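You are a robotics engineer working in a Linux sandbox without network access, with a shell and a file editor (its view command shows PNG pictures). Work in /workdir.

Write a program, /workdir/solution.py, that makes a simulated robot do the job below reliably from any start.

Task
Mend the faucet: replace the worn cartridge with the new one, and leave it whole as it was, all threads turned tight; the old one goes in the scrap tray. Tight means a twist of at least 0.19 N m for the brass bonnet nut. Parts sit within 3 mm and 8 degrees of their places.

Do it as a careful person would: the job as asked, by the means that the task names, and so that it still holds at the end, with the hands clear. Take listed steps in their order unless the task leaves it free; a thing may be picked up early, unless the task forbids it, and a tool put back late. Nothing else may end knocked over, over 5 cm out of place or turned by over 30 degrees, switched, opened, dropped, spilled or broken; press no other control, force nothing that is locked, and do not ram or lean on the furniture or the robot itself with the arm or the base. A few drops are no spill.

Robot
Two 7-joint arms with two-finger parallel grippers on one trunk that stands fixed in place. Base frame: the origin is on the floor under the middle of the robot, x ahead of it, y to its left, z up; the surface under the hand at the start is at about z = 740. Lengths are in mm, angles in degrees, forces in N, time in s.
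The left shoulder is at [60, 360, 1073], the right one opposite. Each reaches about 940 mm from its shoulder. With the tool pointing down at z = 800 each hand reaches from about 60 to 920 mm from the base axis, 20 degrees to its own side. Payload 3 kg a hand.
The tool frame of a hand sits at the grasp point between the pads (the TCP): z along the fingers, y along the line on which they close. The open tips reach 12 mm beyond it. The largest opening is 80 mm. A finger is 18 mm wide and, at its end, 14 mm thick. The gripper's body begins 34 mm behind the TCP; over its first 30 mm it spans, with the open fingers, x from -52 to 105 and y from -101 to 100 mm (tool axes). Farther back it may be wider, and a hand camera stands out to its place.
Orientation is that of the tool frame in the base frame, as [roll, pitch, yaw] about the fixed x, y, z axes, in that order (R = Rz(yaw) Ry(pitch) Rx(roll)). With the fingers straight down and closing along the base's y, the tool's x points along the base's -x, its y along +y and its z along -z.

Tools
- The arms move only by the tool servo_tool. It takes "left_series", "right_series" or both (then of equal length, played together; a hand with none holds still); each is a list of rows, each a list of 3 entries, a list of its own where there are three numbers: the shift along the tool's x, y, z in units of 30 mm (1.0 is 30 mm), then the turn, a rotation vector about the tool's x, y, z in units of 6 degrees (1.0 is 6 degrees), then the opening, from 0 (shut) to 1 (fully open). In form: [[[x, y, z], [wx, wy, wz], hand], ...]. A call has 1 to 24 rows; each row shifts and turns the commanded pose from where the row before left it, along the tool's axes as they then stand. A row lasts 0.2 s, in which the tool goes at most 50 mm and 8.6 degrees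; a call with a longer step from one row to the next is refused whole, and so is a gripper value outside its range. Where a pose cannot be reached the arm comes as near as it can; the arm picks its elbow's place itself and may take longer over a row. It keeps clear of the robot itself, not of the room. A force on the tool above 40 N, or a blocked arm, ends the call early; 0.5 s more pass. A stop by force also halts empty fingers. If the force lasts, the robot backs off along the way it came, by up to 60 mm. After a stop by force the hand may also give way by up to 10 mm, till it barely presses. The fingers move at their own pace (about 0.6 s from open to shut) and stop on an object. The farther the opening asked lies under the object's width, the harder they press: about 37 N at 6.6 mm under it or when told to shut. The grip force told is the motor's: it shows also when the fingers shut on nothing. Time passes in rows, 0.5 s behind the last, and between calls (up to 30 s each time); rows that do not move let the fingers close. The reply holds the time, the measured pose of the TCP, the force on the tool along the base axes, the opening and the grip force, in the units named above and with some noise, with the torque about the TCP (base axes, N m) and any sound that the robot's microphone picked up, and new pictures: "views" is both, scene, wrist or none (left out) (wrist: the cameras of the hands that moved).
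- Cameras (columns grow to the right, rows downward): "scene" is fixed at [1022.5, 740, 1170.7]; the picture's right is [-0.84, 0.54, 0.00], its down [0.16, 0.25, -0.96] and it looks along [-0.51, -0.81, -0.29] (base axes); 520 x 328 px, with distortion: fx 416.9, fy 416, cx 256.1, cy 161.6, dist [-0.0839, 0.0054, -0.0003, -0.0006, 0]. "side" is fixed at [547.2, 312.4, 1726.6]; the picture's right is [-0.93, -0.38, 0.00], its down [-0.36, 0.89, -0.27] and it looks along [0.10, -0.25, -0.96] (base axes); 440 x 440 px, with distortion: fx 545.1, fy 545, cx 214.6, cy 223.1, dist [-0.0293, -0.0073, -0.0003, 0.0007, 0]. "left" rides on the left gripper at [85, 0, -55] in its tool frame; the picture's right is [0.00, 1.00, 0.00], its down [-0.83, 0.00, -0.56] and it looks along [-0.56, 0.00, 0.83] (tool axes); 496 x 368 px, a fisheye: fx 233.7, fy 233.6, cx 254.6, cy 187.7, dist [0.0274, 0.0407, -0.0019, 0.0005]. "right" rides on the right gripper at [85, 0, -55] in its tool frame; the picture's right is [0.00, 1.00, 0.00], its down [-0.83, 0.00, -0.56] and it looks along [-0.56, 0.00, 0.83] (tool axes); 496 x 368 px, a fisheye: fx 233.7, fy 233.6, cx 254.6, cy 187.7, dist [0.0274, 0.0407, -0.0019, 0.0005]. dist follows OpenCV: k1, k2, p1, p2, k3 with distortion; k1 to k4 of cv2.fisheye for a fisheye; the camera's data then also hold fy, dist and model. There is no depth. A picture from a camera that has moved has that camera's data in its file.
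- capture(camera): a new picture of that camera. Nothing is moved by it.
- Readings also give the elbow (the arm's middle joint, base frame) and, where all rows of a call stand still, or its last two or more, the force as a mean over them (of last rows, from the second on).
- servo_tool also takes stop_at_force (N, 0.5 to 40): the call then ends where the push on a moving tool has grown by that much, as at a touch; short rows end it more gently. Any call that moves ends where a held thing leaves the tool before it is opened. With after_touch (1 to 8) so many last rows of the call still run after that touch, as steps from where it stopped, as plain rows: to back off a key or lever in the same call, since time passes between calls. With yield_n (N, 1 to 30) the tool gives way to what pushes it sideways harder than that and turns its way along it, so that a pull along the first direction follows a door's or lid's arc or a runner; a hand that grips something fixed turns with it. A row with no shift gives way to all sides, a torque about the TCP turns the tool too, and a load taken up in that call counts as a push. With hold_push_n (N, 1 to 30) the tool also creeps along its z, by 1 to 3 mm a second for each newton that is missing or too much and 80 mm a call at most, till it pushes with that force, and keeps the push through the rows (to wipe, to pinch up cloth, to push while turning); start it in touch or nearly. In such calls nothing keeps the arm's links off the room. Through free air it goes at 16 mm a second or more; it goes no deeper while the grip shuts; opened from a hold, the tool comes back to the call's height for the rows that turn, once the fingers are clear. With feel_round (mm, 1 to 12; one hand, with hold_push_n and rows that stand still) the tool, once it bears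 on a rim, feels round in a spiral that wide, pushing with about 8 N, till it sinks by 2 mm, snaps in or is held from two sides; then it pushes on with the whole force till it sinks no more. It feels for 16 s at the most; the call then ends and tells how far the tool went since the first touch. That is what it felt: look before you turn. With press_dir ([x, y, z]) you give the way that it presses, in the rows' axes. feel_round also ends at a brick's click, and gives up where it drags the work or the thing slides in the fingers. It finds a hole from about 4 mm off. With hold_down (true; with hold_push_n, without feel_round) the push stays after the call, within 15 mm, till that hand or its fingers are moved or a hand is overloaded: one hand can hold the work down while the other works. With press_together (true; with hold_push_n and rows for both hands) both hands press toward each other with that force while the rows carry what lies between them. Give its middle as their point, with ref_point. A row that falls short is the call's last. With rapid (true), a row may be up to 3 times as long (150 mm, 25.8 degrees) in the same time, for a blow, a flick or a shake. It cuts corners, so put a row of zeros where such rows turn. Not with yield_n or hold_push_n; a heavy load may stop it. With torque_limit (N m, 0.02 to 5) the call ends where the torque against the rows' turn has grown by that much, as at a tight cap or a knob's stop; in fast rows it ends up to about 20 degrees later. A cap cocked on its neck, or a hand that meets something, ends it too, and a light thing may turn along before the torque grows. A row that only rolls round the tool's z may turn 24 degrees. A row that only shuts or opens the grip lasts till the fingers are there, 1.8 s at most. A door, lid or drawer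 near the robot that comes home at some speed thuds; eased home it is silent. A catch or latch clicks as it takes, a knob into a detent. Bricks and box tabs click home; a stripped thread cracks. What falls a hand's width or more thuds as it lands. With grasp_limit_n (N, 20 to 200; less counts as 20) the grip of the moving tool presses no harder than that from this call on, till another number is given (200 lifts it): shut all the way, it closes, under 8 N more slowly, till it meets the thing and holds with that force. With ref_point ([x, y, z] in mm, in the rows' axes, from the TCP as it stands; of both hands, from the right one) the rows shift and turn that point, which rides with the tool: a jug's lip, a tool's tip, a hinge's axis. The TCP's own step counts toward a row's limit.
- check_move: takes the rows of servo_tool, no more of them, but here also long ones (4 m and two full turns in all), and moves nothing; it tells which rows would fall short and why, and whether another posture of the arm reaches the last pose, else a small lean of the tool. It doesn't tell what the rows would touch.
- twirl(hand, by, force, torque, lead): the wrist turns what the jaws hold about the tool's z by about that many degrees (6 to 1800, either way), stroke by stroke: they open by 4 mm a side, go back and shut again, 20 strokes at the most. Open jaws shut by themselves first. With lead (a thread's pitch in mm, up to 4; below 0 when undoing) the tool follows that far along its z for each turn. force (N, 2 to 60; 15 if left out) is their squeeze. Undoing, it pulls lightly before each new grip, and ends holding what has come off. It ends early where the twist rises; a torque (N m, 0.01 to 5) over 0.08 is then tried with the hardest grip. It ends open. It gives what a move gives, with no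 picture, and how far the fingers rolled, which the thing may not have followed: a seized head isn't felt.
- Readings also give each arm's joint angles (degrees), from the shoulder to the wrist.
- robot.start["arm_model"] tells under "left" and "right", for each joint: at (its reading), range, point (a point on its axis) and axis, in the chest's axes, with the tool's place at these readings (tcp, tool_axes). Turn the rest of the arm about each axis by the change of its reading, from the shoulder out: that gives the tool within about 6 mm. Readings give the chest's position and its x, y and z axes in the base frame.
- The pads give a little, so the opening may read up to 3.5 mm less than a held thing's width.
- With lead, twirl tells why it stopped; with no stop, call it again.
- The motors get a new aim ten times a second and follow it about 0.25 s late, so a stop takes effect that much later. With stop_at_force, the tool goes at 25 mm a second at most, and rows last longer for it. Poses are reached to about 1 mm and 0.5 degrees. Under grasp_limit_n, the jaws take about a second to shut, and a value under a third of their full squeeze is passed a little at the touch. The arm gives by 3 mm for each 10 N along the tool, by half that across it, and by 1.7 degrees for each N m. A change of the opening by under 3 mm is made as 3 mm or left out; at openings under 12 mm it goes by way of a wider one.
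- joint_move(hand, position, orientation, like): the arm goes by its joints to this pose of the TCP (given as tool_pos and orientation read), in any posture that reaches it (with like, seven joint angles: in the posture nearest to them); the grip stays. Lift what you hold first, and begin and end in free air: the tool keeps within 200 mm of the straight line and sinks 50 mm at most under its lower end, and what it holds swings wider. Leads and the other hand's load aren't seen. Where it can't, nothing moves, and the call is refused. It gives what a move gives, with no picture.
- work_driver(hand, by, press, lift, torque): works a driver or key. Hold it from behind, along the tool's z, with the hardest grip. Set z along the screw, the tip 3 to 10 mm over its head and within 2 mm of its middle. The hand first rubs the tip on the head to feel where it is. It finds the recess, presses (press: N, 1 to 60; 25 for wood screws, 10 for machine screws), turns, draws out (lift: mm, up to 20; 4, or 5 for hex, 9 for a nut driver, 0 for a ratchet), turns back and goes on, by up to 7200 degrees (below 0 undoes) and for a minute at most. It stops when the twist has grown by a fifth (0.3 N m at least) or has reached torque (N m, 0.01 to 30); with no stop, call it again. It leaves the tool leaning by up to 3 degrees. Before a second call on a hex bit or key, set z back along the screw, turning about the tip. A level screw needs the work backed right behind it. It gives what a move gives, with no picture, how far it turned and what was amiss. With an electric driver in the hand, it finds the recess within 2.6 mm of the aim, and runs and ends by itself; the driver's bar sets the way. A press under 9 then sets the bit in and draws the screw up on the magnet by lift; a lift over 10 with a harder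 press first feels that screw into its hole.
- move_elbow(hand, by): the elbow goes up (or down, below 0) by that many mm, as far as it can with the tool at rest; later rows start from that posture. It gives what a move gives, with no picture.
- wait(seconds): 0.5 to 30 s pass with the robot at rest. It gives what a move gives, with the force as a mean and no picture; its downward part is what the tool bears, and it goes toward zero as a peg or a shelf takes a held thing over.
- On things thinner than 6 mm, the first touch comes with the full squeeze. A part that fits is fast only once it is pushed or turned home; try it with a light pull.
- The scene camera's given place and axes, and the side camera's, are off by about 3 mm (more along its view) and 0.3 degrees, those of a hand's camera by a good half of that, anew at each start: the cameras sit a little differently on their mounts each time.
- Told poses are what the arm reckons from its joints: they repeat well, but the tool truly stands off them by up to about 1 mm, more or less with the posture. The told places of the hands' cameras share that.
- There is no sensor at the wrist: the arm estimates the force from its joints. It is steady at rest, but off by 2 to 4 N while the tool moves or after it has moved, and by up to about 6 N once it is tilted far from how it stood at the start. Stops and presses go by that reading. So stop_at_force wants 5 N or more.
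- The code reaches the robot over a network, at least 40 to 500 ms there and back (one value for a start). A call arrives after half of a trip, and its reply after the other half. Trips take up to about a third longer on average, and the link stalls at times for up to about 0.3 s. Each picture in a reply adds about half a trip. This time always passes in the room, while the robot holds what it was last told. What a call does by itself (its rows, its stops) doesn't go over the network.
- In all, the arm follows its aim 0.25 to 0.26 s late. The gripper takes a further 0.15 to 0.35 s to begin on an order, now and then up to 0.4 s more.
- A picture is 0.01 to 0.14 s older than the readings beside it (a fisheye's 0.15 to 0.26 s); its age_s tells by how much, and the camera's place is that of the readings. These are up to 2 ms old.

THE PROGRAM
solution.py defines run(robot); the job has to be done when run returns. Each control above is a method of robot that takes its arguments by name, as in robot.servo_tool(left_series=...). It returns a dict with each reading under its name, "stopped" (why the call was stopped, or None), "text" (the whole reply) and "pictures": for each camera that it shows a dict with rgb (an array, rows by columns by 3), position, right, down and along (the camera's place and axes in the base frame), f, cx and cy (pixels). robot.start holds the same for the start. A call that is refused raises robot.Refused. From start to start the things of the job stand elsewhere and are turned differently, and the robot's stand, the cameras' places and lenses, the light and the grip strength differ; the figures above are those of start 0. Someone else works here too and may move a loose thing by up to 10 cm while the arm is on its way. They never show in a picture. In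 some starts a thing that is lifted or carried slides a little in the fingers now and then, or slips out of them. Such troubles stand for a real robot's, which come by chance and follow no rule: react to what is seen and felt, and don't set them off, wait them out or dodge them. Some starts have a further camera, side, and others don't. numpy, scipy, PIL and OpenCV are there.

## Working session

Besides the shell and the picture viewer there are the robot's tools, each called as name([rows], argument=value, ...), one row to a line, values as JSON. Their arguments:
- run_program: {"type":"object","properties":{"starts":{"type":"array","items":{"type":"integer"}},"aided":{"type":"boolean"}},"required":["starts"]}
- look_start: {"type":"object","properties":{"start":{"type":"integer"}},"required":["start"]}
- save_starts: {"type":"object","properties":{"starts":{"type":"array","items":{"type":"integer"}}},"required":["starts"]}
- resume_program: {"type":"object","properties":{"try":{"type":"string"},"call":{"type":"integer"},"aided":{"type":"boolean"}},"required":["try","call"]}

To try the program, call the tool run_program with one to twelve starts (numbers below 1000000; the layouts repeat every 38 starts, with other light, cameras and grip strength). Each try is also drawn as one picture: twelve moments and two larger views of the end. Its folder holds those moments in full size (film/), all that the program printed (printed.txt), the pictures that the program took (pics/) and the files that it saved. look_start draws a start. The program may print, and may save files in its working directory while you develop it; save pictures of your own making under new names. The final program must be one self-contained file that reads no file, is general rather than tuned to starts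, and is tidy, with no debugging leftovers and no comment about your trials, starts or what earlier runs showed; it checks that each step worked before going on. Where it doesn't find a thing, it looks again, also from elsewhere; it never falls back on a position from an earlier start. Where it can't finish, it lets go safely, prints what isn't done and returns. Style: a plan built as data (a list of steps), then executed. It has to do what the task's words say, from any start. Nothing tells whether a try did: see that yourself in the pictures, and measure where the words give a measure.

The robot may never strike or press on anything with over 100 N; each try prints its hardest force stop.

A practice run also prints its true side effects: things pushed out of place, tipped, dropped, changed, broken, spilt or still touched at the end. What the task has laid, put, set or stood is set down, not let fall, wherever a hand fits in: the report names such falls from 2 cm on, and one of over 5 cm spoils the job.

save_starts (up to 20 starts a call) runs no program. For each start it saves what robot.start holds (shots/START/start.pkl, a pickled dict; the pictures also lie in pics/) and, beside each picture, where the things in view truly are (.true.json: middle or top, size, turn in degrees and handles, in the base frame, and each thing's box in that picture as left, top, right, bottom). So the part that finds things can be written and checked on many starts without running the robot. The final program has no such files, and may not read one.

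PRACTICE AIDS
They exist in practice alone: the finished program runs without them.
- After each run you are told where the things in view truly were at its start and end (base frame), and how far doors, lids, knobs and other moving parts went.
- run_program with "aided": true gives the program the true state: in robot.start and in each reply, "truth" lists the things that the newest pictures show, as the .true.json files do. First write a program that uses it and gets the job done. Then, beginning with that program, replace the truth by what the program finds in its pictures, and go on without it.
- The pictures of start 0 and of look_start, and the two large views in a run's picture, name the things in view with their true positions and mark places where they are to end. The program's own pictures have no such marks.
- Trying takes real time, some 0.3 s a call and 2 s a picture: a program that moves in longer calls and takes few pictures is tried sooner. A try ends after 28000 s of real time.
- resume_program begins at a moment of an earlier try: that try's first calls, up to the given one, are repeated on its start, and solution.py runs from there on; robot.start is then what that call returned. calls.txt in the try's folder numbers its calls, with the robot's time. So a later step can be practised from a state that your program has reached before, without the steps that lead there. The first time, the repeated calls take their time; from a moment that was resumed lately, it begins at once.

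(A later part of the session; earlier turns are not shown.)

View /workdir/view/a.png

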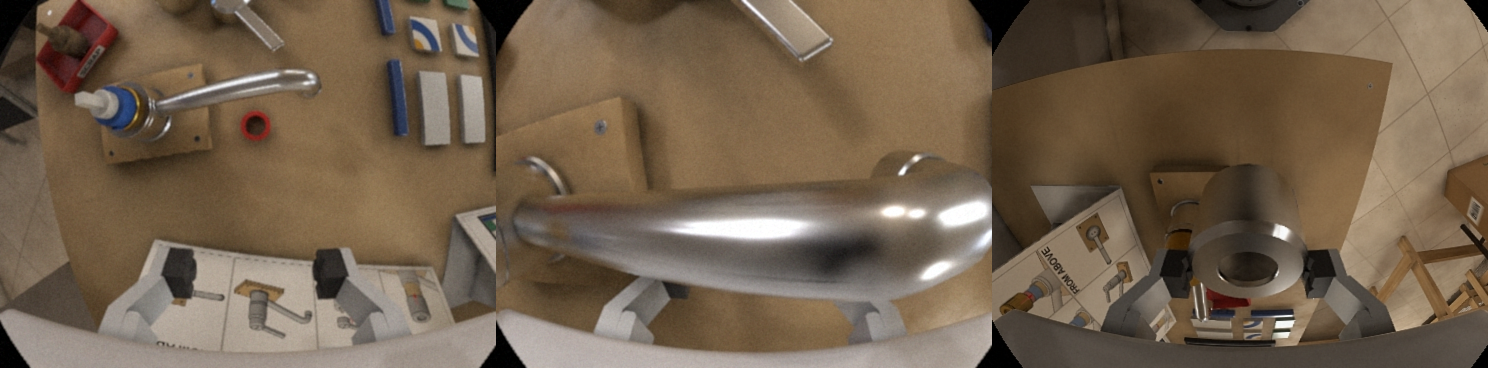

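```bash
cd /workdir; wc -l dev/core.py; sed -n 1,420p dev/core.py
```

```text
1613 dev/core.py
"""Mends the faucet: strips it, swaps the cartridge and builds it up again.

One arm does the work and its hand camera does the seeing. Lengths are in mm and angles in
degrees. A hand's heading is the bearing along which its camera looks; a part's yaw equals
the spout's bearing when the part sits in the faucet.
"""
from collections import namedtuple
from copy import copy
from functools import lru_cache
from itertools import combinations, product

import cv2
import numpy as np
from scipy.optimize import least_squares, minimize
from scipy.spatial.transform import Rotation

BENCH_Z, TRAY_Z, PLATE_Z, MOUTH_Z = 740.0, 744.0, 757.0, 820.0
GUARD_Z = 835.0  # under this height the hand feels its way
TRAVEL_Z = 935.0  # a hand with its load clears the faucet
HIGH_Z = 1050.0  # a hand clears the leaflet
IDLE_Z = 1280.0  # the other hand passes under it
CRAMPED = 580.0  # nearer to the shoulder than this, a turning wrist swings the elbow far out
WRIST = 207.0  # how far it is behind the TCP
WRIST_PLAY = 140.0  # how far it may turn from the middle of its range
STEEP = 25.0  # a hand that leans more than this comes straight down, not along its fingers
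UP = np.array([0.0, 0.0, 1.0])
UPRIGHT = 0.985  # the cosine of the most that a standing part may seem to tilt
STILL = [0, 0, 0], [0, 0, 0]  # a row's shift and turn
CAMERA_POSE = "position", "right", "down", "along"

# Rounded boxes in the tool frame that go on toward the wrist: from x, to x, half y, rounding, lower end.
FINGERS = [(-8, 8, 13, 1, 12), (-8, 8, 24, 3, -6)]  # when shut
BODY = [(-9, 9, 91, 10, -34), (-15, 15, 91, 10, -48), (-22, 22, 91, 10, -72), (0, 0, 50, 52, -100),
        (-50, -30, 14, 4, -43), (30, 55, 4, 4, -78), (55, 80, 4, 4, -68), (78, 108, 14, 4, -48)]
HULL = (-32, 85, 81, 20, -34)  # round the body and its camera, with room to spare

# A tint is log(red / green) and log(green / blue); a colour is a range of each.
GREY = np.array([0.11, 0.14])  # the tint that the gripper's body is given in every camera
RED = (0.55, 9), (-9, 0.7)
BLUE = (-9, -0.05), (-9, -0.1)
BRASS = (0, 0.6), (0.65, 9)
CHROME = (-0.3, 0.35), (-0.3, 0.45)
BROWN = (0, 0.55), (0.1, 0.75)
WOOD = (0.1, 0.38), (0.27, 0.55)

Part = namedtuple("Part", [
    "name", "radius", "height", "colour",
    "seat", "entry",  # the height of its foot when it is home, and where it meets its guide
    "slack", "push",  # how far over its seat it may rest, and the force that takes it home
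    "grip", "width",  # where the jaws take it, over its foot, and their gap there
    "jaw_step", "skew",  # the turn from one way of gripping it to the next, and how far the jaws may be off it
    "waists",  # where else they may take it when it has fallen over
    "rights",  # the tilt from which it falls back onto its foot
    "profile",  # (radius, height) of the corners of its section
    "rims",  # (radius, height, first, last angle from the camera's side) of the edges that show upright
    "sides",  # (radius, from, to height) of the walls that show beside the jaws
    "skin"])  # (radius, height) at which its colour shows

LEVER = Part("lever", 23, 42, CHROME, seat=861, entry=876, slack=6, push=12, grip=21, width=44.7, jaw_step=180, skew=16,
             waists=(6, 2.5), rights=40, profile=((5, 0), (22.5, 0), (22.5, 24), (17.8, 28), (0, 28), (0, 15), (5, 15)),
             rims=((17.8, 28, 0, 180), (22.5, 24, 0, 180), (22.5, 0, 0, 65)), sides=((22.5, 1, 12),), skin=(13, 28))
DOME = Part("dome", 28, 48, CHROME, seat=810, entry=854, slack=8, push=26, grip=38, width=54.8, jaw_step=15, skew=0,
            waists=(31, 15), rights=33,
            profile=((27, 0), (28, 0), (28, 44.5), (24.8, 48), (13.5, 48), (13.5, 45), (26, 45)),
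            rims=((13.5, 48, 0, 180), (24.8, 48, 0, 180), (28, 44.5, 0, 180), (28, 0, 0, 65)),
            sides=((28, 1, 28),), skin=(19, 48))
NUT = Part("nut", 25, 42, BRASS, seat=812, entry=840, slack=7.5, push=0, grip=32, width=47.6, jaw_step=15, skew=0,
           waists=(27, 14), rights=33,
           profile=((20.5, 0), (24.8, 0), (24.8, 39), (23.7, 41), (12.5, 41), (12.5, 37), (20.5, 37)),
           rims=((12.5, 41, 0, 180), (23.7, 41, 0, 180), (24.8, 0, 0, 65)), sides=((24.8, 1, 22),), skin=(18, 41))
RING = Part("ring", 17, 9, RED, seat=840, entry=851, slack=4, push=0, grip=14.5, width=32.7, jaw_step=15, skew=0,
            waists=(6.5, 2), rights=60, profile=((12, 0), (17, 0), (17, 8.3), (12, 8.3)),
            rims=((12, 8.3, 0, 180), (17, 8.3, 0, 180), (17, 0, 0, 65), (12, 0, 115, 180)), sides=(), skin=(14.5, 8.3))
NEW = Part("new cartridge", 20, 74, BLUE, seat=802, entry=820, slack=11, push=26, grip=64, width=9, jaw_step=90,
           skew=40, waists=(30, 14), rights=19,
           profile=((0, 0), (17.3, 0), (17.3, 38), (11.8, 38), (11.8, 48.5), (5.3, 48.5), (5.3, 74), (0, 74)),
           rims=((17.3, 0.5, 0, 65), (17.3, 38, 0, 110), (11.8, 48.5, 0, 90), (11.8, 38, 0, 65)),
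           sides=((17.3, 1, 38), (11.8, 40, 48)), skin=(17.3, 28))
WORN = NEW._replace(name="worn cartridge", colour=BROWN)

TRAY_HALF, TRAY_HEIGHT, PLATE_HALF = np.array([55.0, 42.5]), 25.0, np.array([70.0, 50.0])
SPOUT_RADIUS, HANDLE_LENGTH = 10.0, 92.0
# The middle lines of the spout and of the lever's handle.
SPOUT = np.array([[30, 0, 788], [88, 0, 806], [148, 0, 821], [163, 0, 822], [178, 0, 811], [184, 0, 790]])
HANDLE = np.linspace([22, 0, 20.7], [90, 0, 35.4], 18)
DOTS = {"red": (1.6, 7, 28.1), "blue": (1.6, -7, 28.1)}  # on the lever's cap
SCREWS = [(u, v, PLATE_Z) for u in (-57, 57) for v in (-37, 37)]

# The share of a part's outline that has to show: to be worth a look, to be worth a grasp when nothing
# better is seen, to count at its known place, and to count elsewhere.
GLIMPSED, LIKELY, FOUND, SURE = 0.2, 0.24, 0.33, 0.53
# N m: what a loose nut may read, what has to show for a tight one, and what only the thread's end bears.
FREE_TWIST, TIGHT, FULL_TWIST = 0.11, 0.26, 0.85
FIRM_PUSH = 35.0  # N

Place = namedtuple("Place", "foot yaw")
Pose = namedtuple("Pose", "middle axes")  # of a part that may lie any way
# How a part sits in the jaws: its foot from the TCP, the lean at which it is upright, its yaw from the heading.
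Hold = namedtuple("Hold", "part offset pitch yaw width")
# How a fallen part hangs in the jaws: its pose in the tool frame, and the lean and height at which it is let down.
Catch = namedtuple("Catch", "part pose lean height width")


class Mishap(Exception):
    """A step went wrong and may be tried again."""


# ---------------------------------------------------------------- geometry

def wrap(angle):
    return (angle + 180.0) % 360.0 - 180.0


def along(angle):
    """Level unit vectors with these bearings."""
    angle = np.radians(angle)
    return np.stack([np.cos(angle), np.sin(angle), np.zeros_like(angle)], -1)


def bearing(vector):
    return np.degrees(np.arctan2(vector[..., 1], vector[..., 0]))


def span(vector):
    """Length as seen from above."""
    return np.hypot(vector[..., 0], vector[..., 1])


def unit(vector):
    return vector / (np.linalg.norm(vector, axis=-1, keepdims=True) + 1e-9)


def at_height(point, z):
    return np.array([point[0], point[1], z], float)


def upright_axes(yaw, lean=0.0):
    """Axes turned by yaw, with the lower end swung toward that bearing by lean."""
    yaw, lean = np.broadcast_arrays(yaw, np.radians(lean))
    ahead, cos, sin = along(yaw), np.cos(lean)[..., None], np.sin(lean)[..., None]
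    return np.stack([ahead * cos + UP * sin, along(yaw + 90), UP * cos - ahead * sin], -1)


def tool_axes(heading, lean=0.0):
    return upright_axes(heading, lean) * [-1, 1, -1]


def way_up(heading, lean):
    """How a hand in this posture goes when it rises by one millimetre."""
    back = upright_axes(heading, lean * (np.abs(lean) < STEEP))[..., 2]
    return back / back[..., 2:]


def middle_height(part):
    return max(z for _, z in part.profile) / 2


def standing(part, place):
    return Pose(place.foot + middle_height(part) * UP, upright_axes(place.yaw))


def extent(part, height, tilt):
    """How far the part, tilted so, reaches under the point at that height on its axis."""
    (radius, z), tilt = np.transpose(part.profile), np.radians(tilt)[..., None]
    return (radius * np.abs(np.sin(tilt)) + (height - z) * np.cos(tilt)).max(-1)


def hand_extent(lean):
    """How high the TCP has to stay over the bench, for the finger tips and for the gripper's body."""
    sin, cos = np.abs(np.sin(np.radians(lean))), np.cos(np.radians(lean))
    return np.maximum(12 * cos + 9 * sin + 1.5, np.where(lean > 0, 98, 53) * sin - 45 * cos + 9)


def in_batches(function, *arrays, size=8000):
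    return np.concatenate([function(*(a[at:at + size] for a in arrays)) for at in range(0, len(arrays[0]), size)])


def placed(points, place):
    """Points of a thing's own frame in the base frame."""
    return np.asarray(points, float) @ upright_axes(place.yaw).T + place.foot


def grid(centre, half, pitch):
    steps = np.arange(-(half // pitch), half // pitch + 1) * pitch
    x, y = np.meshgrid(steps, steps)
    return np.dstack([x, y, np.zeros_like(x)]) + centre


def circle(radius, z, count=16):
    return radius * along(np.arange(count) * 360 / count) + z * UP


def dotted(corners):
    """Points at most 8 mm apart on the line through these corners."""
    return np.concatenate([np.linspace(a, b, int(np.linalg.norm(b - a) / 8) + 1, endpoint=False)
                           for a, b in zip(corners, corners[1:])] + [corners[-1:]])


def rectangle(half, z, count=13):
    x, y = np.meshgrid(*np.linspace(-half, half, count).T)
    rim = np.pad(np.zeros((count - 2, count - 2), bool), 1, constant_values=True)
    return np.column_stack([x[rim], y[rim], np.full(rim.sum(), z)])


def inside(points, place, half):
    return (np.abs((points - place.foot) @ upright_axes(place.yaw))[..., :2] < half).all(-1)


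# ---------------------------------------------------------------- pictures

def tint_of(rgb):
    return -np.diff(np.log(np.float32(rgb) + 4), axis=-1)


class Picture:
    """A camera's picture, freed of its colour cast by the pixels given as grey."""

    def __init__(self, data, grey, mount=np.zeros(6)):
        self.rgb = data["rgb"]
        self.focal = np.array([data["f"], data.get("fy", data["f"])])
        self.centre = np.array([data["cx"], data["cy"]])
        self.dist = np.array(data.get("dist", np.zeros(5)), float)
        self.fisheye = data.get("model") == "fisheye"
        place, *axes = (np.array(data[name], float) for name in CAMERA_POSE)
        u, _, vt = np.linalg.svd(axes)
        self.told = place, u @ vt
        self.remount(mount)

        smooth = cv2.GaussianBlur(self.rgb.astype(np.float32), (0, 0), 0.7)
        self.tint = tint_of(smooth) + np.float32(GREY - np.median(tint_of(grey), (0, 1)))
        self.features = {"red": self.tint[..., 0], "blue": -self.tint.sum(2), "grey": -self.tint[..., 1]}

        # Edge directions as doubled angles, so that dark-to-light and light-to-dark agree.
        level = cv2.GaussianBlur(smooth.mean(2), (0, 0), 3)[..., None] + 25
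        slope = (cv2.Sobel(smooth, -1, 1, 0) + 1j * cv2.Sobel(smooth, -1, 0, 1)) / (8 * level)
        edges = (slope ** 2).sum(2)
        edges /= cv2.dilate(np.abs(edges), np.ones((3, 3))) + 0.025 ** 2
        self.edges = np.dstack([edges.real, edges.imag]).astype(np.float32)

        # The part of a hand camera's picture that the gripper leaves free.
        x, y = np.moveaxis((np.dstack(np.indices(self.rgb.shape[:2])[::-1]) - self.centre) / self.focal, 2, 0)
        fingers = (y > 0.22) & (np.abs(x) > 0.3) & (np.abs(x) < 0.31 + 1.4 * y)
        self.clear = np.float32((np.hypot(x, y) < 1.15) & (y < 0.52) & ~fingers)

    def remount(self, mount):
        """Corrects the told pose of the camera by a shift and a turn in its own axes."""
        place, axes = self.told
        self.place = place + mount[:3] @ axes
        self.axes = Rotation.from_rotvec(mount[3:], degrees=True).as_matrix() @ axes

    def fisheye_radius(self, angle):
        return angle * np.polyval([*self.dist[3::-1], 1], angle * angle)

    def project(self, points):
        q = (np.asarray(points, float) - self.place) @ self.axes.T
        if self.fisheye:
            r = span(q) + 1e-9
            scale = self.fisheye_radius(np.minimum(np.arctan2(r, q[..., 2]), 1.5)) / r
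            return q[..., :2] * scale[..., None] * self.focal + self.centre
        flat = np.clip(q[..., :2] / np.maximum(q[..., 2:], 1e-3), -1.2, 1.2)
        scale = np.polyval([self.dist[1], self.dist[0], 1], span(flat) ** 2)
        return flat * scale[..., None] * self.focal + self.centre

    def rays(self, pixels):
        flat = (pixels - self.centre) / self.focal
        radius, table = span(flat) + 1e-9, np.linspace(0, 1.5, 300)
        angle = np.interp(radius, self.fisheye_radius(table), table)
        return np.column_stack([flat * (np.sin(angle) / radius)[:, None], np.cos(angle)]) @ self.axes

    def sample(self, image, points):
        """The image's values at a two-dimensional array of points."""
        return cv2.remap(np.asarray(image, np.float32), self.project(points).astype(np.float32), None, cv2.INTER_CUBIC)

    def shows(self, points):
        return self.sample(self.clear, points.reshape(-1, 1, 3)).reshape(points.shape[:-1]) > 0.9

    def edge_score(self, outline, feet, axes):
        """For each pose, the share of the outline that lies along edges of the picture."""
        points, ahead = (feet[:, None] + ends @ np.swapaxes(axes, -1, -2) for ends in outline)
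        way = (self.project(ahead) - self.project(points)) @ [1, 1j]
        return (self.sample(self.edges, points) @ [1, -1j] * -(way / (np.abs(way) + 1e-9)) ** 2).real.mean(1)


def has_colour(tint, colour):
    low, high = np.transpose(colour)
    return ((tint > low) & (tint < high)).all(-1)


def outline(part, distance=85.0, spacing=6.0):
    """Short pieces of the part's visible edges, for a camera that far off toward +x."""
    points, ways = [], []
    for radius, z, first, last in part.rims:
        angles = np.outer([1, -1], np.arange(first + spacing / 2, last, spacing)).ravel()
        points.append(radius * along(angles) + z * UP)
        ways.append(along(angles + 90))
    for (radius, low, high), sign in product(part.sides, (1, -1)):
        heights = np.arange(low, high, spacing / 3)[:, None]
        points.append(radius * along(sign * np.degrees(np.arccos(radius / max(distance, radius)))) + heights * UP)
        ways.append(np.ones_like(heights) * UP)
    points = np.concatenate(points)
    return points, points + 0.1 * np.concatenate(ways)


def polish(score, starts):
    """Climbs from each start to the top of score; gives the highest top and where it is."""
    tops = [minimize(lambda x: -score(x[None])[0], start, method="Nelder-Mead",
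                     options={"initial_simplex": start + 0.6 * np.eye(len(start) + 1, len(start), -1),
                              "xatol": 0.03, "fatol": 2e-3}) for start in starts]
    best = min(tops, key=lambda top: top.fun)
    return -best.fun, best.x


def distinct_best(scores, points, apart, count):
    """The indices of the best scores whose points lie apart."""
    for _ in range(count):
        best = scores.argmax()
        scores = np.where(np.linalg.norm(points - points[best], axis=1) < apart, -1, scores)
        yield best


def find_standing(picture, part, feet):
    """The score and the foot of the part standing upright near one of these feet."""
    def facing(feet):
        return upright_axes(bearing(picture.place - feet))

    def coloured(feet):
        skin = part.skin[0] * along(np.array([-50.0, -25, 0, 25, 50])) + part.skin[1] * UP
        tint = picture.sample(picture.tint, feet[:, None] + skin @ np.swapaxes(facing(feet), 1, 2))
        return has_colour(np.median(tint, 1), part.colour) & tint.any(2).all(1)

    feet = feet.reshape(-1, 3)
    feet = feet[in_batches(coloured, feet)]
    if not len(feet):
        return 0.0, None
    rough, tops = outline(part, spacing=15.0), []
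    scores = in_batches(lambda some: picture.edge_score(rough, some, facing(some)), feet)
    for foot in feet[list(distinct_best(scores, feet, 1.2, 6))]:
        fine, axes = outline(part, span(picture.place - foot)), facing(foot)
        score, shift = polish(lambda xy: picture.edge_score(fine, foot + xy @ np.eye(2, 3), axes), [np.zeros(2)])
        tops.append((score, foot + [*shift, 0]))
    return max(tops, key=lambda top: top[0])


@lru_cache(None)
def silhouette(part, angle, spacing):
    """Short pieces of the edges, about the part's middle, that show from that far off its axis toward +x."""
    profile, middle = np.array(part.profile, float), middle_height(part) * UP
    eye, points, ways = middle + 240 * upright_axes(180.0, angle)[:, 2], [], []
    for (radius, z), (next_radius, next_z) in zip(profile, np.roll(profile, -1, 0)):
        angles = np.linspace(0, 360, round(2 * np.pi * radius / spacing), endpoint=False)
        points.append(radius * along(angles) + z * UP)
        ways.append(along(angles + 90))
        for sign in (1, -1) if next_radius == radius < eye[0] else ():
            heights = np.arange(z + spacing / 2, next_z, spacing)[:, None]
            points.append(radius * along(sign * np.degrees(np.arccos(radius / eye[0]))) + heights * UP)
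            ways.append(np.ones_like(heights) * UP)
    points, ways = np.concatenate(points), np.concatenate(ways)
    sight = unit(eye - points)
    paths = np.float32(10 * (points[:, None] + sight[:, None] * np.arange(1.5, 80, 0.5)[:, None]))
    section = cv2.fillPoly(np.zeros((800, 300), np.uint8), [np.int32(10 * profile + [0, 5])], 1)
    hidden = cv2.remap(cv2.erode(section, np.ones((5, 5))), span(paths), paths[..., 2] + 5, cv2.INTER_NEAREST).any(1)
    shown = ~hidden & (np.abs((sight * ways).sum(1)) < 0.85)
    return points[shown] - middle, points[shown] - middle + 0.1 * ways[shown]


def handle_scores(picture, middles, axes):
    """For each pose of the lever, the share of its handle that shows as a grey stripe."""
    line = middles[:, None] + (HANDLE[3:-1] - middle_height(LEVER) * UP) @ np.swapaxes(axes, 1, 2)
    across = unit(np.cross(line[:, -1] - line[:, 0], picture.place - middles))
    half = np.linalg.norm(np.einsum("ni,nij->nj", across, axes) * [0, 8, 4], axis=1)[:, None]

    def tinge(aside):
        return np.abs(picture.sample(picture.features["grey"], line + (aside * across)[:, None]) + 0.1)

    left, right = (tinge(side * (half + 3)) - tinge(side * (half - 3)) for side in (1, -1))
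    return np.tanh(np.maximum(left + right + 2 * np.minimum(left, right), 0) / 0.4).mean(1)


def pose_scores(pictures, part, middles, axes, spacing, with_handle=False):
    """For each pose, the share of the part's edges that shows in the pictures which have it in view."""
    total, views, ups = 0, 0.5, axes[:, :, 2]
    for picture in pictures:
        sight = unit(picture.place - middles)
        cos = (sight * ups).sum(1)
        ahead = unit(sight - cos[:, None] * ups)
        facing, angles = np.stack([ahead, np.cross(ups, ahead), ups], -1), np.round(np.degrees(np.arccos(cos)) / 5) * 5
        shown, scores = picture.shows(middles), np.zeros(len(middles))
        for angle in np.unique(angles[shown]):
            some = shown & (angles == angle)
            scores[some] = picture.edge_score(silhouette(part, angle, spacing), middles[some], facing[some])
        if with_handle:
            scores *= 0.5 + 0.7 * handle_scores(picture, middles, axes)
        total, views = total + scores * shown, views + shown
    return total / views


def find_lying(pictures, part, ground):
    """The score and the pose of the part that rests any way up near one of these points."""
    def coloured(ground):
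        probes = ground[:, None] + circle(0.75 * part.radius, min(part.radius, part.height), 8)
        shares = [has_colour(p.sample(p.tint, probes), part.colour).mean(1) * p.shows(ground) for p in pictures]
        return np.max(shares, 0) > 0.45

    def posed(x):
        return middle + 2 * x[:, :3], start @ Rotation.from_rotvec(5 * x[:, 3:], degrees=True).as_matrix()

    ground = ground[in_batches(coloured, ground)]
    if not len(ground):
        return 0.0, None
    on_side = product(range(0, 360, 15), (90, 109) if part.width < part.radius else (90,))
    yaws, tilts = np.array([(0, 0), (0, 180), *on_side], float).T
    middles = (ground[:, None] + extent(part, middle_height(part), tilts)[:, None] * UP).reshape(-1, 3)
    axes = np.tile(upright_axes(yaws, tilts), (len(ground), 1, 1))
    scores, tops = in_batches(lambda *poses: pose_scores(pictures, part, *poses, 7.0), middles, axes), []
    for best in distinct_best(scores, np.hstack([middles, 15 * axes[:, :, 2]]), 8, 10):
        middle, rolled = middles[best], axes[best] @ upright_axes(np.arange(0.0, 360.0, 2.0))
        fits = pose_scores(pictures, part, np.tile(middle, (len(rolled), 1)), rolled, 7.0, part is LEVER)
        start = rolled[fits.argmax()]
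        score, x = polish(lambda x: pose_scores(pictures, part, *posed(x), 3.0, part is LEVER), [np.zeros(6)])
        tops.append((score, Pose(*(a[0] for a in posed(x[None])))))
```

```bash
cd /workdir; sed -n 420,830p dev/core.py
```

```text
        tops.append((score, Pose(*(a[0] for a in posed(x[None])))))
    return max(tops, key=lambda top: top[0])


def find_held(picture, hold, tcp, axes):
    """The score, the foot's offset from the TCP and the pitch of a part in the jaws."""
    level_axes, edges = axes * [-1, 1, -1], outline(hold.part)

    def offsets(x):
        return (x[:, :3] - hold.part.grip * UP) * [-1, -1, 1]

    def score(x):
        part_axes = level_axes @ upright_axes(0.0, -x[:, 3]) * [-1, -1, 1]
        feet = tcp + np.einsum("nij,nj->ni", part_axes, x[:, :3] - hold.part.grip * UP)
        sunk = np.abs(offsets(x)[:, 2] - hold.offset[2])
        return picture.edge_score(edges, feet, part_axes) - 0.02 * np.minimum(sunk, 2)

    tries = np.array(list(product(np.arange(-7, 7.1, 0.7), [0], np.arange(-7, 7.1, 0.7),
                                  hold.pitch + np.arange(-14, 14.1, 1.0))))
    best, x = polish(score, tries[np.argsort(-score(tries))[:4]])
    return best, offsets(x[None])[0], x[3]


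def dot_scores(picture, foot, axes):
    """How well each whole degree of yaw fits the line between the lever's red and blue dots."""
    cap = foot + axes[:, 2] * DOTS["red"][2]
    red, blue = (find_mark(picture, colour, cap, 12) for colour in DOTS)
    if red is None or blue is None or abs(span(red - blue) - 14) > 2.5:
        return np.zeros(360)
    return along(np.arange(360.0) + 90) @ (red - blue) / 14


def rib_scores(picture, foot, axes):
    """How well the new cartridge's rib stands out of its body for each whole degree of yaw."""
    rib = np.array(list(product([-2, 0, 2], [-19.2], [2, 8, 14, 20, 24])))
    points = rib @ np.swapaxes(upright_axes(np.arange(360.0)), 1, 2)
    eye = (picture.place - foot) @ axes
    sight = (points - eye) / (points[..., 2:] - eye[2])
    beside_body = np.all([span(eye + sight * (z - eye[2])) > 18.2 for z in range(0, 40, 2)], 0)
    blue = picture.sample(picture.features["blue"], foot + points @ axes.T)
    return (np.clip(blue / 0.4, -1, 1) * beside_body).sum(1) / (beside_body.sum(1) + 1)


def peak_yaw(scores):
    """The middle of the highest hump of scores given for 0, 1, ... 359 degrees."""
    best = np.argmax(sum(np.roll(scores, shift) for shift in range(-8, 9)))
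    near = np.arange(best - 25, best + 26)
    weights = np.maximum(scores[near % 360] - (scores[best] + np.median(scores)) / 2, 0) + 1e-9
    return np.average(near, weights=weights)


def rough_tray(pictures):
    points = grid([550, 0, BENCH_Z + 15], 900, 6.0)
    votes = sum(cv2.blur(p.sample(p.tint[..., 0] > 0.7, points), (13, 13)) for p in pictures)
    return at_height(points.reshape(-1, 3)[votes.argmax()], BENCH_Z)


def find_tray(pictures, centre, half, yaws=range(0, 180, 4)):
    """The score and the place of the red tray, at most half from centre."""
    pitch = 2.0
    points, near = grid(at_height(centre, BENCH_Z), half + 84, pitch), grid(np.zeros(3), 84, pitch)
    masks = [np.where(p.clear, has_colour(p.tint, RED), 0.4) for p in pictures]
    red = np.mean([np.minimum(*(p.sample(mask, points + z * UP) for z in (2, TRAY_HEIGHT - 2)))
                   for p, mask in zip(pictures, masks)], 0)
    tops = []
    for yaw in yaws:
        floor, border = (inside(near, Place(np.zeros(3), yaw), TRAY_HALF + margin) for margin in (0, 14))
        border &= ~floor
        match = cv2.GaussianBlur(cv2.filter2D(red, -1, floor / floor.sum() - border / border.sum()), (0, 0), 1)
        match[span(points - centre) > half] = 0
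        tops.append((match.max(), Place(points.reshape(-1, 3)[match.argmax()], yaw)))
    return max(tops, key=lambda top: top[0])


def blobs(image, radius):
    """How far each pixel stands above a ring around it."""
    size = round(radius)
    ring = cv2.circle(np.zeros((2 * size + 1, 2 * size + 1), np.uint8), (size, size), size, 1)
    image = cv2.GaussianBlur(image, (0, 0), radius / 5)
    return np.maximum(image - cv2.dilate(image, ring), 0)


def find_faucet(pictures, centre):
    """The score and the place of the faucet, by the dots on its lever and the screws in its plate."""
    pitch, small = 1.5, np.ones((3, 3))
    cap, plate = (grid(at_height(centre, z), 350, pitch) for z in (LEVER.seat + DOTS["red"][2], PLATE_Z))
    dots = [{colour: cv2.dilate(blobs(p.sample(p.features[colour], cap), 6 / pitch), small) for colour in DOTS}
            for p in pictures]
    screws = 0
    for picture in pictures:
        grey = picture.sample(picture.features["grey"], plate)
        on_plate = cv2.blur(grey, (15, 15)) < -0.3
        screws += cv2.dilate(np.minimum(blobs(grey, 7.5 / pitch), 0.08) * on_plate, np.ones((5, 5)))

    def shifted(image, point, yaw):
        x, y, _ = upright_axes(yaw) @ point / pitch
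        return cv2.warpAffine(image, np.float32([[1, 0, -x], [0, 1, -y]]), image.shape[::-1])

    tops = []
    for yaw in np.arange(0.0, 360.0, 5.0):
        pairs = (np.minimum(*(shifted(seen[colour], DOTS[colour], yaw) for colour in DOTS)) for seen in dots)
        match = sum(cv2.dilate(np.minimum(pair, 0.12), small) for pair in pairs)
        match = cv2.GaussianBlur(match * sum(np.sqrt(shifted(screws, screw, yaw)) for screw in SCREWS), (0, 0), 1)
        tops.append((match.max(), Place(at_height(cap.reshape(-1, 3)[match.argmax()], 0), yaw)))
    return max(tops, key=lambda top: top[0])


def find_mark(picture, colour, point, search):
    """Where a coloured dot or a grey screw shows near this point and at its height, or None."""
    pitch, size = 0.25, 7 if colour == "grey" else 5
    points = grid(point, search + 3 * size, pitch)
    feature = picture.sample(picture.features[colour], points)
    contrast = cv2.GaussianBlur(feature, (0, 0), size / 4 / pitch) - cv2.GaussianBlur(feature, (0, 0), size / 2 / pitch)
    near = span(points - point) < search
    strength = contrast[near].max()
    if strength < (0.03 if colour == "grey" else 0.045):
        return None
    mark = np.average(points[near], 0, np.maximum(contrast[near] - 0.8 * strength, 0))
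    if colour == "grey" and picture.sample(picture.features[colour], mark + circle(8, 0, 32)[None]).max() > -0.27:
        return None
    return mark


def measure_faucet(pictures, rough):
    """The faucet's exact place and the camera's mount, from the marks seen all round."""
    marks = [(colour, np.add(dot, LEVER.seat * UP)) for colour, dot in DOTS.items()]
    marks += [("grey", np.array(screw)) for screw in SCREWS]
    spread = np.array([2, 2, 2, 0.17, 0.17, 0.17, 10, 10, 5, 0.7, 0.5, 0.5])

    def faucet(x):
        return Place(rough.foot + [x[6], x[7], 0], rough.yaw + x[8])

    def where(x, colour, point):
        return placed(point + (colour != "grey") * x[9:], faucet(x))

    def misses(x):
        for picture in pictures:
            picture.remount(x[:6])
        return np.concatenate([(p.project(where(x, *mark)) - pixel) / 0.3 for p, mark, pixel in seen] + [x / spread])

    x = np.zeros(12)
    for search in (8, 3):
        seen = [(p, mark, find_mark(p, mark[0], where(x, *mark), search)) for p, mark in product(pictures, marks)]
        seen = [(p, mark, p.project(point)) for p, mark, point in seen if point is not None]
        x = least_squares(misses, x, loss="soft_l1").x
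        close = np.linalg.norm(misses(x)[:-12].reshape(-1, 2), axis=1) < 4
    if close.sum() < 12 or close.mean() < 0.7:
        raise Mishap("the marks on the faucet don't agree")
    return faucet(x), x[:6]


def find_free_bench(pictures, centre):
    """Points of the bench, the room of the bench's own colour around each, and how far each is from the edge."""
    pitch = 3.0
    points = grid(at_height(centre, BENCH_Z), 420, pitch)
    near, (votes, views) = np.abs(span(points - centre) - 120) < 40, np.zeros((2, *points.shape[:2]))
    for picture in pictures:
        tint, seen = picture.sample(picture.tint, points), picture.sample(picture.clear, points) > 0.9
        wood = seen & near & has_colour(tint, WOOD)
        if wood.sum() > 100:
            votes += seen & (np.abs(tint - np.median(tint[wood], 0) - [0, 0.01]) < [0.08, 0.1]).all(2)
            views += seen
    patches = cv2.connectedComponents(cv2.medianBlur(np.uint8((votes > 0.6 * views) & (views > 1)), 5))[1]
    if not patches[near].any():
        raise Mishap("no free bench is to be seen")
    free = np.uint8(patches == np.bincount(patches[near & (patches > 0)]).argmax())

    def depth(mask):
        return cv2.distanceTransform(np.pad(mask, 1), cv2.DIST_L2, 5)[1:-1, 1:-1] * pitch

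    bench = cv2.fillConvexPoly(np.zeros_like(free), cv2.convexHull(cv2.findNonZero(free)), 1)
    return points[::4, ::4].reshape(-1, 3), depth(free)[::4, ::4].ravel(), depth(bench)[::4, ::4].ravel()


def find_leaflet(pictures, centre):
    """A point of the leaflet's sloping face and its normal, from its print; None if there is none."""
    sift, views, cloud = cv2.SIFT_create(contrastThreshold=0.015), [], [np.zeros((0, 3))]
    for picture in pictures:
        keys, looks = sift.detectAndCompute(cv2.cvtColor(picture.rgb, cv2.COLOR_RGB2GRAY), np.uint8(picture.clear))
        if len(keys) > 1:
            views.append((picture.place, picture.rays(cv2.KeyPoint_convert(keys)), looks))
    for (eye_a, rays_a, looks_a), (eye_b, rays_b, looks_b) in combinations(views, 2):
        pairs = [best for best, second in cv2.BFMatcher().knnMatch(looks_a, looks_b, 2)
                 if best.distance < 0.8 * second.distance]
        a, b = rays_a[[pair.queryIdx for pair in pairs]], rays_b[[pair.trainIdx for pair in pairs]]
        normal = np.cross(a, b)
        spread = (normal ** 2).sum(1) + 1e-12
        far_a, far_b = ((np.cross(eye_b - eye_a, ray) * normal).sum(1) / spread for ray in (b, a))
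        on_a, on_b = eye_a + a * far_a[:, None], eye_b + b * far_b[:, None]
        meet = (spread > 0.02) & (np.linalg.norm(on_a - on_b, axis=1) < 3)
        cloud.append(on_a[meet & (np.minimum(far_a, far_b) > 50)])
    cloud = np.concatenate(cloud)
    away = span(cloud - centre)
    cloud = cloud[(cloud[:, 2] > BENCH_Z + 30) & (cloud[:, 2] < HIGH_Z) & (away > 100) & (away < 480)]
    if len(cloud) < 20:
        return None
    a, b, c = cloud[np.random.default_rng(0).integers(len(cloud), size=(3, 2000))]
    normals = np.cross(b - a, c - a)
    normals /= np.linalg.norm(normals, axis=1, keepdims=True) + 1e-9
    on_face = np.abs(np.einsum("tpi,ti->tp", cloud - a[:, None], normals)) < 4
    face = cloud[on_face[np.argmax(on_face.sum(1) * (np.abs(np.abs(normals[:, 2]) - 0.5) < 0.2))]]
    if len(face) < 20:
        return None
    normal = np.linalg.svd(face - face.mean(0), full_matrices=False)[2][2]
    return face.mean(0), normal * np.sign(normal[2])


# ---------------------------------------------------------------- the arm

class Arm:
    """Moves one hand to absolute poses: a position, a heading and a lean."""

    def __init__(self, robot, side):
        self.robot, self.side, self.reply = robot, side, robot.start
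        self.sign = 1 if side == "left" else -1
        self.shoulder = np.add(robot.start["arm_model"][side]["point"][0], robot.start["chest position"])
        self.opening = float(self.reading("finger_gap"))
        self.aim_here()
        eye, *axes = (robot.start["pictures"][side][name] for name in CAMERA_POSE)
        self.camera = np.array([eye - self.pos, *axes]) @ self.reckoned[1]  # its pose in the tool frame
        self.mount = np.zeros(6)
        self.body_views = []  # the gripper's body, as the camera's pictures showed it
        self.idle_twists = []  # what the arm reads as a twist when there is none

    def reading(self, name):
        return np.array(self.reply[f"{self.side}_{name}"], float)

    def measured(self):
        """The position and the axes of the tool."""
        axes = Rotation.from_euler("xyz", self.reading("orientation"), degrees=True).as_matrix()
        return self.reading("tool_pos"), axes

    def twist(self):
        return self.reading("torque")[2] - np.median(self.idle_twists[-80:])

    def measured_pose(self):
        pos, axes = self.measured()
        rough = bearing(pos - self.shoulder) + self.sign * self.reading("joint angles")[6]
        return np.array([*pos, rough + wrap(bearing(axes[:, 1]) - 90 - rough), np.degrees(np.arcsin(-axes[2, 0]))])

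    def aim_at(self, pose):
        self.pos, self.heading, self.lean = pose[:3], *pose[3:]
        self.reckoned = self.pos, tool_axes(self.heading, self.lean)  # where the rows so far put the tool

    def aim_here(self):
        self.aim_at(self.measured_pose())
        self.reckoned = self.measured()

    def mid_heading(self, pos):
        """The heading at which the wrist is in the middle of its range."""
        return bearing(pos - self.shoulder) - 45 * self.sign

    def wrist_turn(self, pos, heading):
        return wrap(heading - self.mid_heading(pos))

    def spare_reach(self, pos, axes=tool_axes(0.0)):
        wrist = np.einsum("...i,...ij->...j", pos - self.shoulder, axes) - [0, 0, WRIST]
        return 718 - np.hypot(span(wrist) - 88, wrist[..., 2])

    def nearest_reachable(self, pos, spare):
        pos = np.array(pos, float)
        while self.spare_reach(pos) < spare:
            pos -= along(bearing(pos - self.shoulder))
        return pos

    def row_to(self, pose):
        pos, axes = self.reckoned
        self.aim_at(pose)
        spin = Rotation.from_matrix(axes.T @ self.reckoned[1]).as_rotvec(degrees=True)
        return [*np.round([(self.pos - pos) @ axes / 30, spin / 6], 6).tolist(), min(self.opening / 80, 1.0)]

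    def servo(self, rows, **options):
        try:
            self.reply = self.robot.servo_tool(**{f"{self.side}_series": rows}, **options)
        except self.robot.Refused:
            self.aim_here()
            raise

    def move(self, pos=None, heading=None, lean=None, step=35.0, turn=7.5, rest=0, loaded=False, **options):
        """Goes in rows of at most step mm and turn degrees; tells whether a stop that was asked for ended it.

        Half of what the tool ends off its aim is made up for in the next move, unless it is loaded.
        """
        start = np.array([*self.pos, self.heading, self.lean])
        way = np.array([*(self.pos if pos is None else pos), self.heading if heading is None else heading,
                        self.lean if lean is None else lean]) - start
        count = int(np.ceil(max(np.linalg.norm(way[:3]) / step, np.linalg.norm(way[3:]) / turn, 1)))
        poses = start + way * np.minimum(np.arange(1, count + rest + 1) / count, 1)[:, None]
        for some in np.split(poses, range(24, len(poses), 24)):
            self.servo([self.row_to(pose) for pose in some], **options)
            stopped = self.reply["stopped"] or "out of reach" * ("out of reach" in self.reply["text"])
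            if stopped and "asked" not in stopped and not ("its limit" in stopped and "stop_at_force" in options):
                if "blocked" in stopped:
                    self.lift_elbow()
                self.aim_here()
                raise Mishap(f"the arm was stopped ({stopped})")
            if stopped:
                self.aim_at(start + way * ((self.measured_pose() - start) @ way) / (way @ way + 1e-9))
                if "now the measured one" in stopped:
                    self.reckoned = self.measured()
                return True
        if not loaded:
            self.idle_twists.append(self.reading("torque")[2])
            (pos, axes), (true_pos, true_axes) = self.reckoned, self.measured()
            self.reckoned = (pos + true_pos) / 2, Rotation.from_matrix([axes, true_axes]).mean().as_matrix()
        return False

    def lift_elbow(self):
        """Undoes the elbow's drift to the side."""
        self.reply = self.robot.move_elbow(hand=self.side, by=200)

    def can_reach(self, pos, heading, lean):
        """Asks the robot whether the hand gets over this pose upright, leans there and comes down."""
        ghost, above = copy(self), at_height(pos, TRAVEL_Z)
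        corners = np.array([[*self.pos, self.heading, self.lean], [*above, heading, 0], [*above, heading, lean],
                            [*pos, heading, lean]])
        poses = np.concatenate([np.linspace(a, b, 7)[1:] for a, b in zip(corners, corners[1:])])
        reply = self.robot.check_move(**{f"{self.side}_series": [ghost.row_to(pose) for pose in poses]})
        return "short" not in reply["text"]

    def feel_round(self, push, width):
        """Presses straight down and feels round for a hole."""
        self.servo([[*STILL, self.opening / 80]] * 2, hold_push_n=push, feel_round=width,
                   press_dir=(-UP @ self.reckoned[1]).tolist())
        self.aim_at(np.array([*self.reading("tool_pos"), self.heading, self.lean]))

    def set_jaws(self, opening):
        """Opens or shuts the jaws, and tells their gap."""
        self.opening = opening
        for _ in range(3):
            self.servo([[*STILL, opening / 80]])
            if not self.reply["stopped"]:
                break
            self.reckoned = self.measured()
        return self.reading("finger_gap")

    def look(self):
        pos, axes = self.measured()
        data = self.robot.capture(camera=self.side)["pictures"][self.side]
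        self.body_views.append(data["rgb"][-12:-4:2, 100:400:4])
        offset, *camera_axes = self.camera @ axes.T
        data = {**data, **dict(zip(CAMERA_POSE, [pos + offset, *camera_axes]))}
        return Picture(data, np.concatenate(self.body_views), self.mount)


# ---------------------------------------------------------------- the bench

def jaw_opening(part):
    return part.width + min(1.5 * part.width, 23)


def hand_shape(opening, *others):
    """For each opening, the fingers' boxes and the others."""
    boxes = np.array([*FINGERS, *others], float)
    widening = np.outer(np.arange(len(boxes)) < len(FINGERS), [0, 0, 0.5, 0, 0])
    return boxes + np.reshape(opening, (-1, 1, 1)) * widening


def upright_shape(part):
    """The hand with an upright part between its open jaws."""
    handle = HANDLE_LENGTH - part.radius if part is LEVER else 0
    return hand_shape(jaw_opening(part), HULL, (-handle, handle, 0, part.radius, part.grip))


@lru_cache(None)
def surface(part):
    """Points all over the part, about its middle."""
    points = [circle(radius, z, 24) for radius, z in dotted(np.array([*part.profile, part.profile[0]]))[:-1]]
    points += [HANDLE + [0, y, z] for y, z in product((-8, 8), (-4, 4)) if part is LEVER]
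    return np.concatenate(points) - middle_height(part) * UP


def judge_grips(part, middles, axes):
    """For poses of a fallen part in the tool frame: its width, and the cost, lean and height of letting it down.

    It costs least where the part falls onto its foot, more where it comes to lie on its side.
    """
    points, leans = middles[:, None] + surface(part) @ np.swapaxes(axes, 1, 2), np.arange(-56.0, 41.0, 2.0)
    x, y, z = np.moveaxis(points, 2, 0)
    width = 2 * np.where((np.abs(x) < 11) & (z < 14), np.abs(y), 0).max(1)
    vertical = tool_axes(0.0, leans)[:, 2].T
    heights, tilts = -(points @ vertical).min(1), np.degrees(np.arccos(np.clip(axes[:, :, 2] @ vertical, -1, 1)))
    costs = np.where(tilts < part.rights, np.maximum(tilts - part.rights / 3, 0) / 3, 25 + np.abs(tilts - 85) / 3)
    costs += heights + middles @ vertical - extent(part, middle_height(part), tilts) + np.abs(leans) / 40
    costs[(heights < hand_extent(leans)) | (z.min(1) < -30)[:, None] | (width > 76)[:, None]] = np.inf
    each, best = np.arange(len(costs)), costs.argmin(1)
    return np.column_stack([width, costs[each, best], leans[best], heights[each, best]])


def top_points(part):
    """The top of a part, as points in its own frame."""
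    if part.width < part.radius:
        return np.concatenate([circle(part.radius, 38), circle(12, 49), circle(6.5, part.height)])
    handle = np.linspace([30, 0, part.height], [HANDLE_LENGTH, 0, part.height], 8 if part is LEVER else 0)
    return np.concatenate([circle(part.radius, part.height), circle(part.radius / 2, part.height, 4),
                           handle + [0, 8, 0], handle - [0, 8, 0]])


class Bench:
    """Knows what stands where, and chooses hand poses that keep clear of it."""

    def __init__(self, arm, faucet, tray, pictures):
        self.arm, self.faucet, self.tray = arm, faucet, tray
        self.spots, self.room, self.inland = find_free_bench(pictures, faucet.foot)
        self.leaflet = find_leaflet(pictures, faucet.foot)
        self.places = {part: self.seat(part) for part in (LEVER, DOME, NUT, RING, WORN)}
        self.failed = []  # the headings of grasps that came to nothing

    def seat(self, part):
        return Place(at_height(self.faucet.foot, part.seat), self.faucet.yaw)
```

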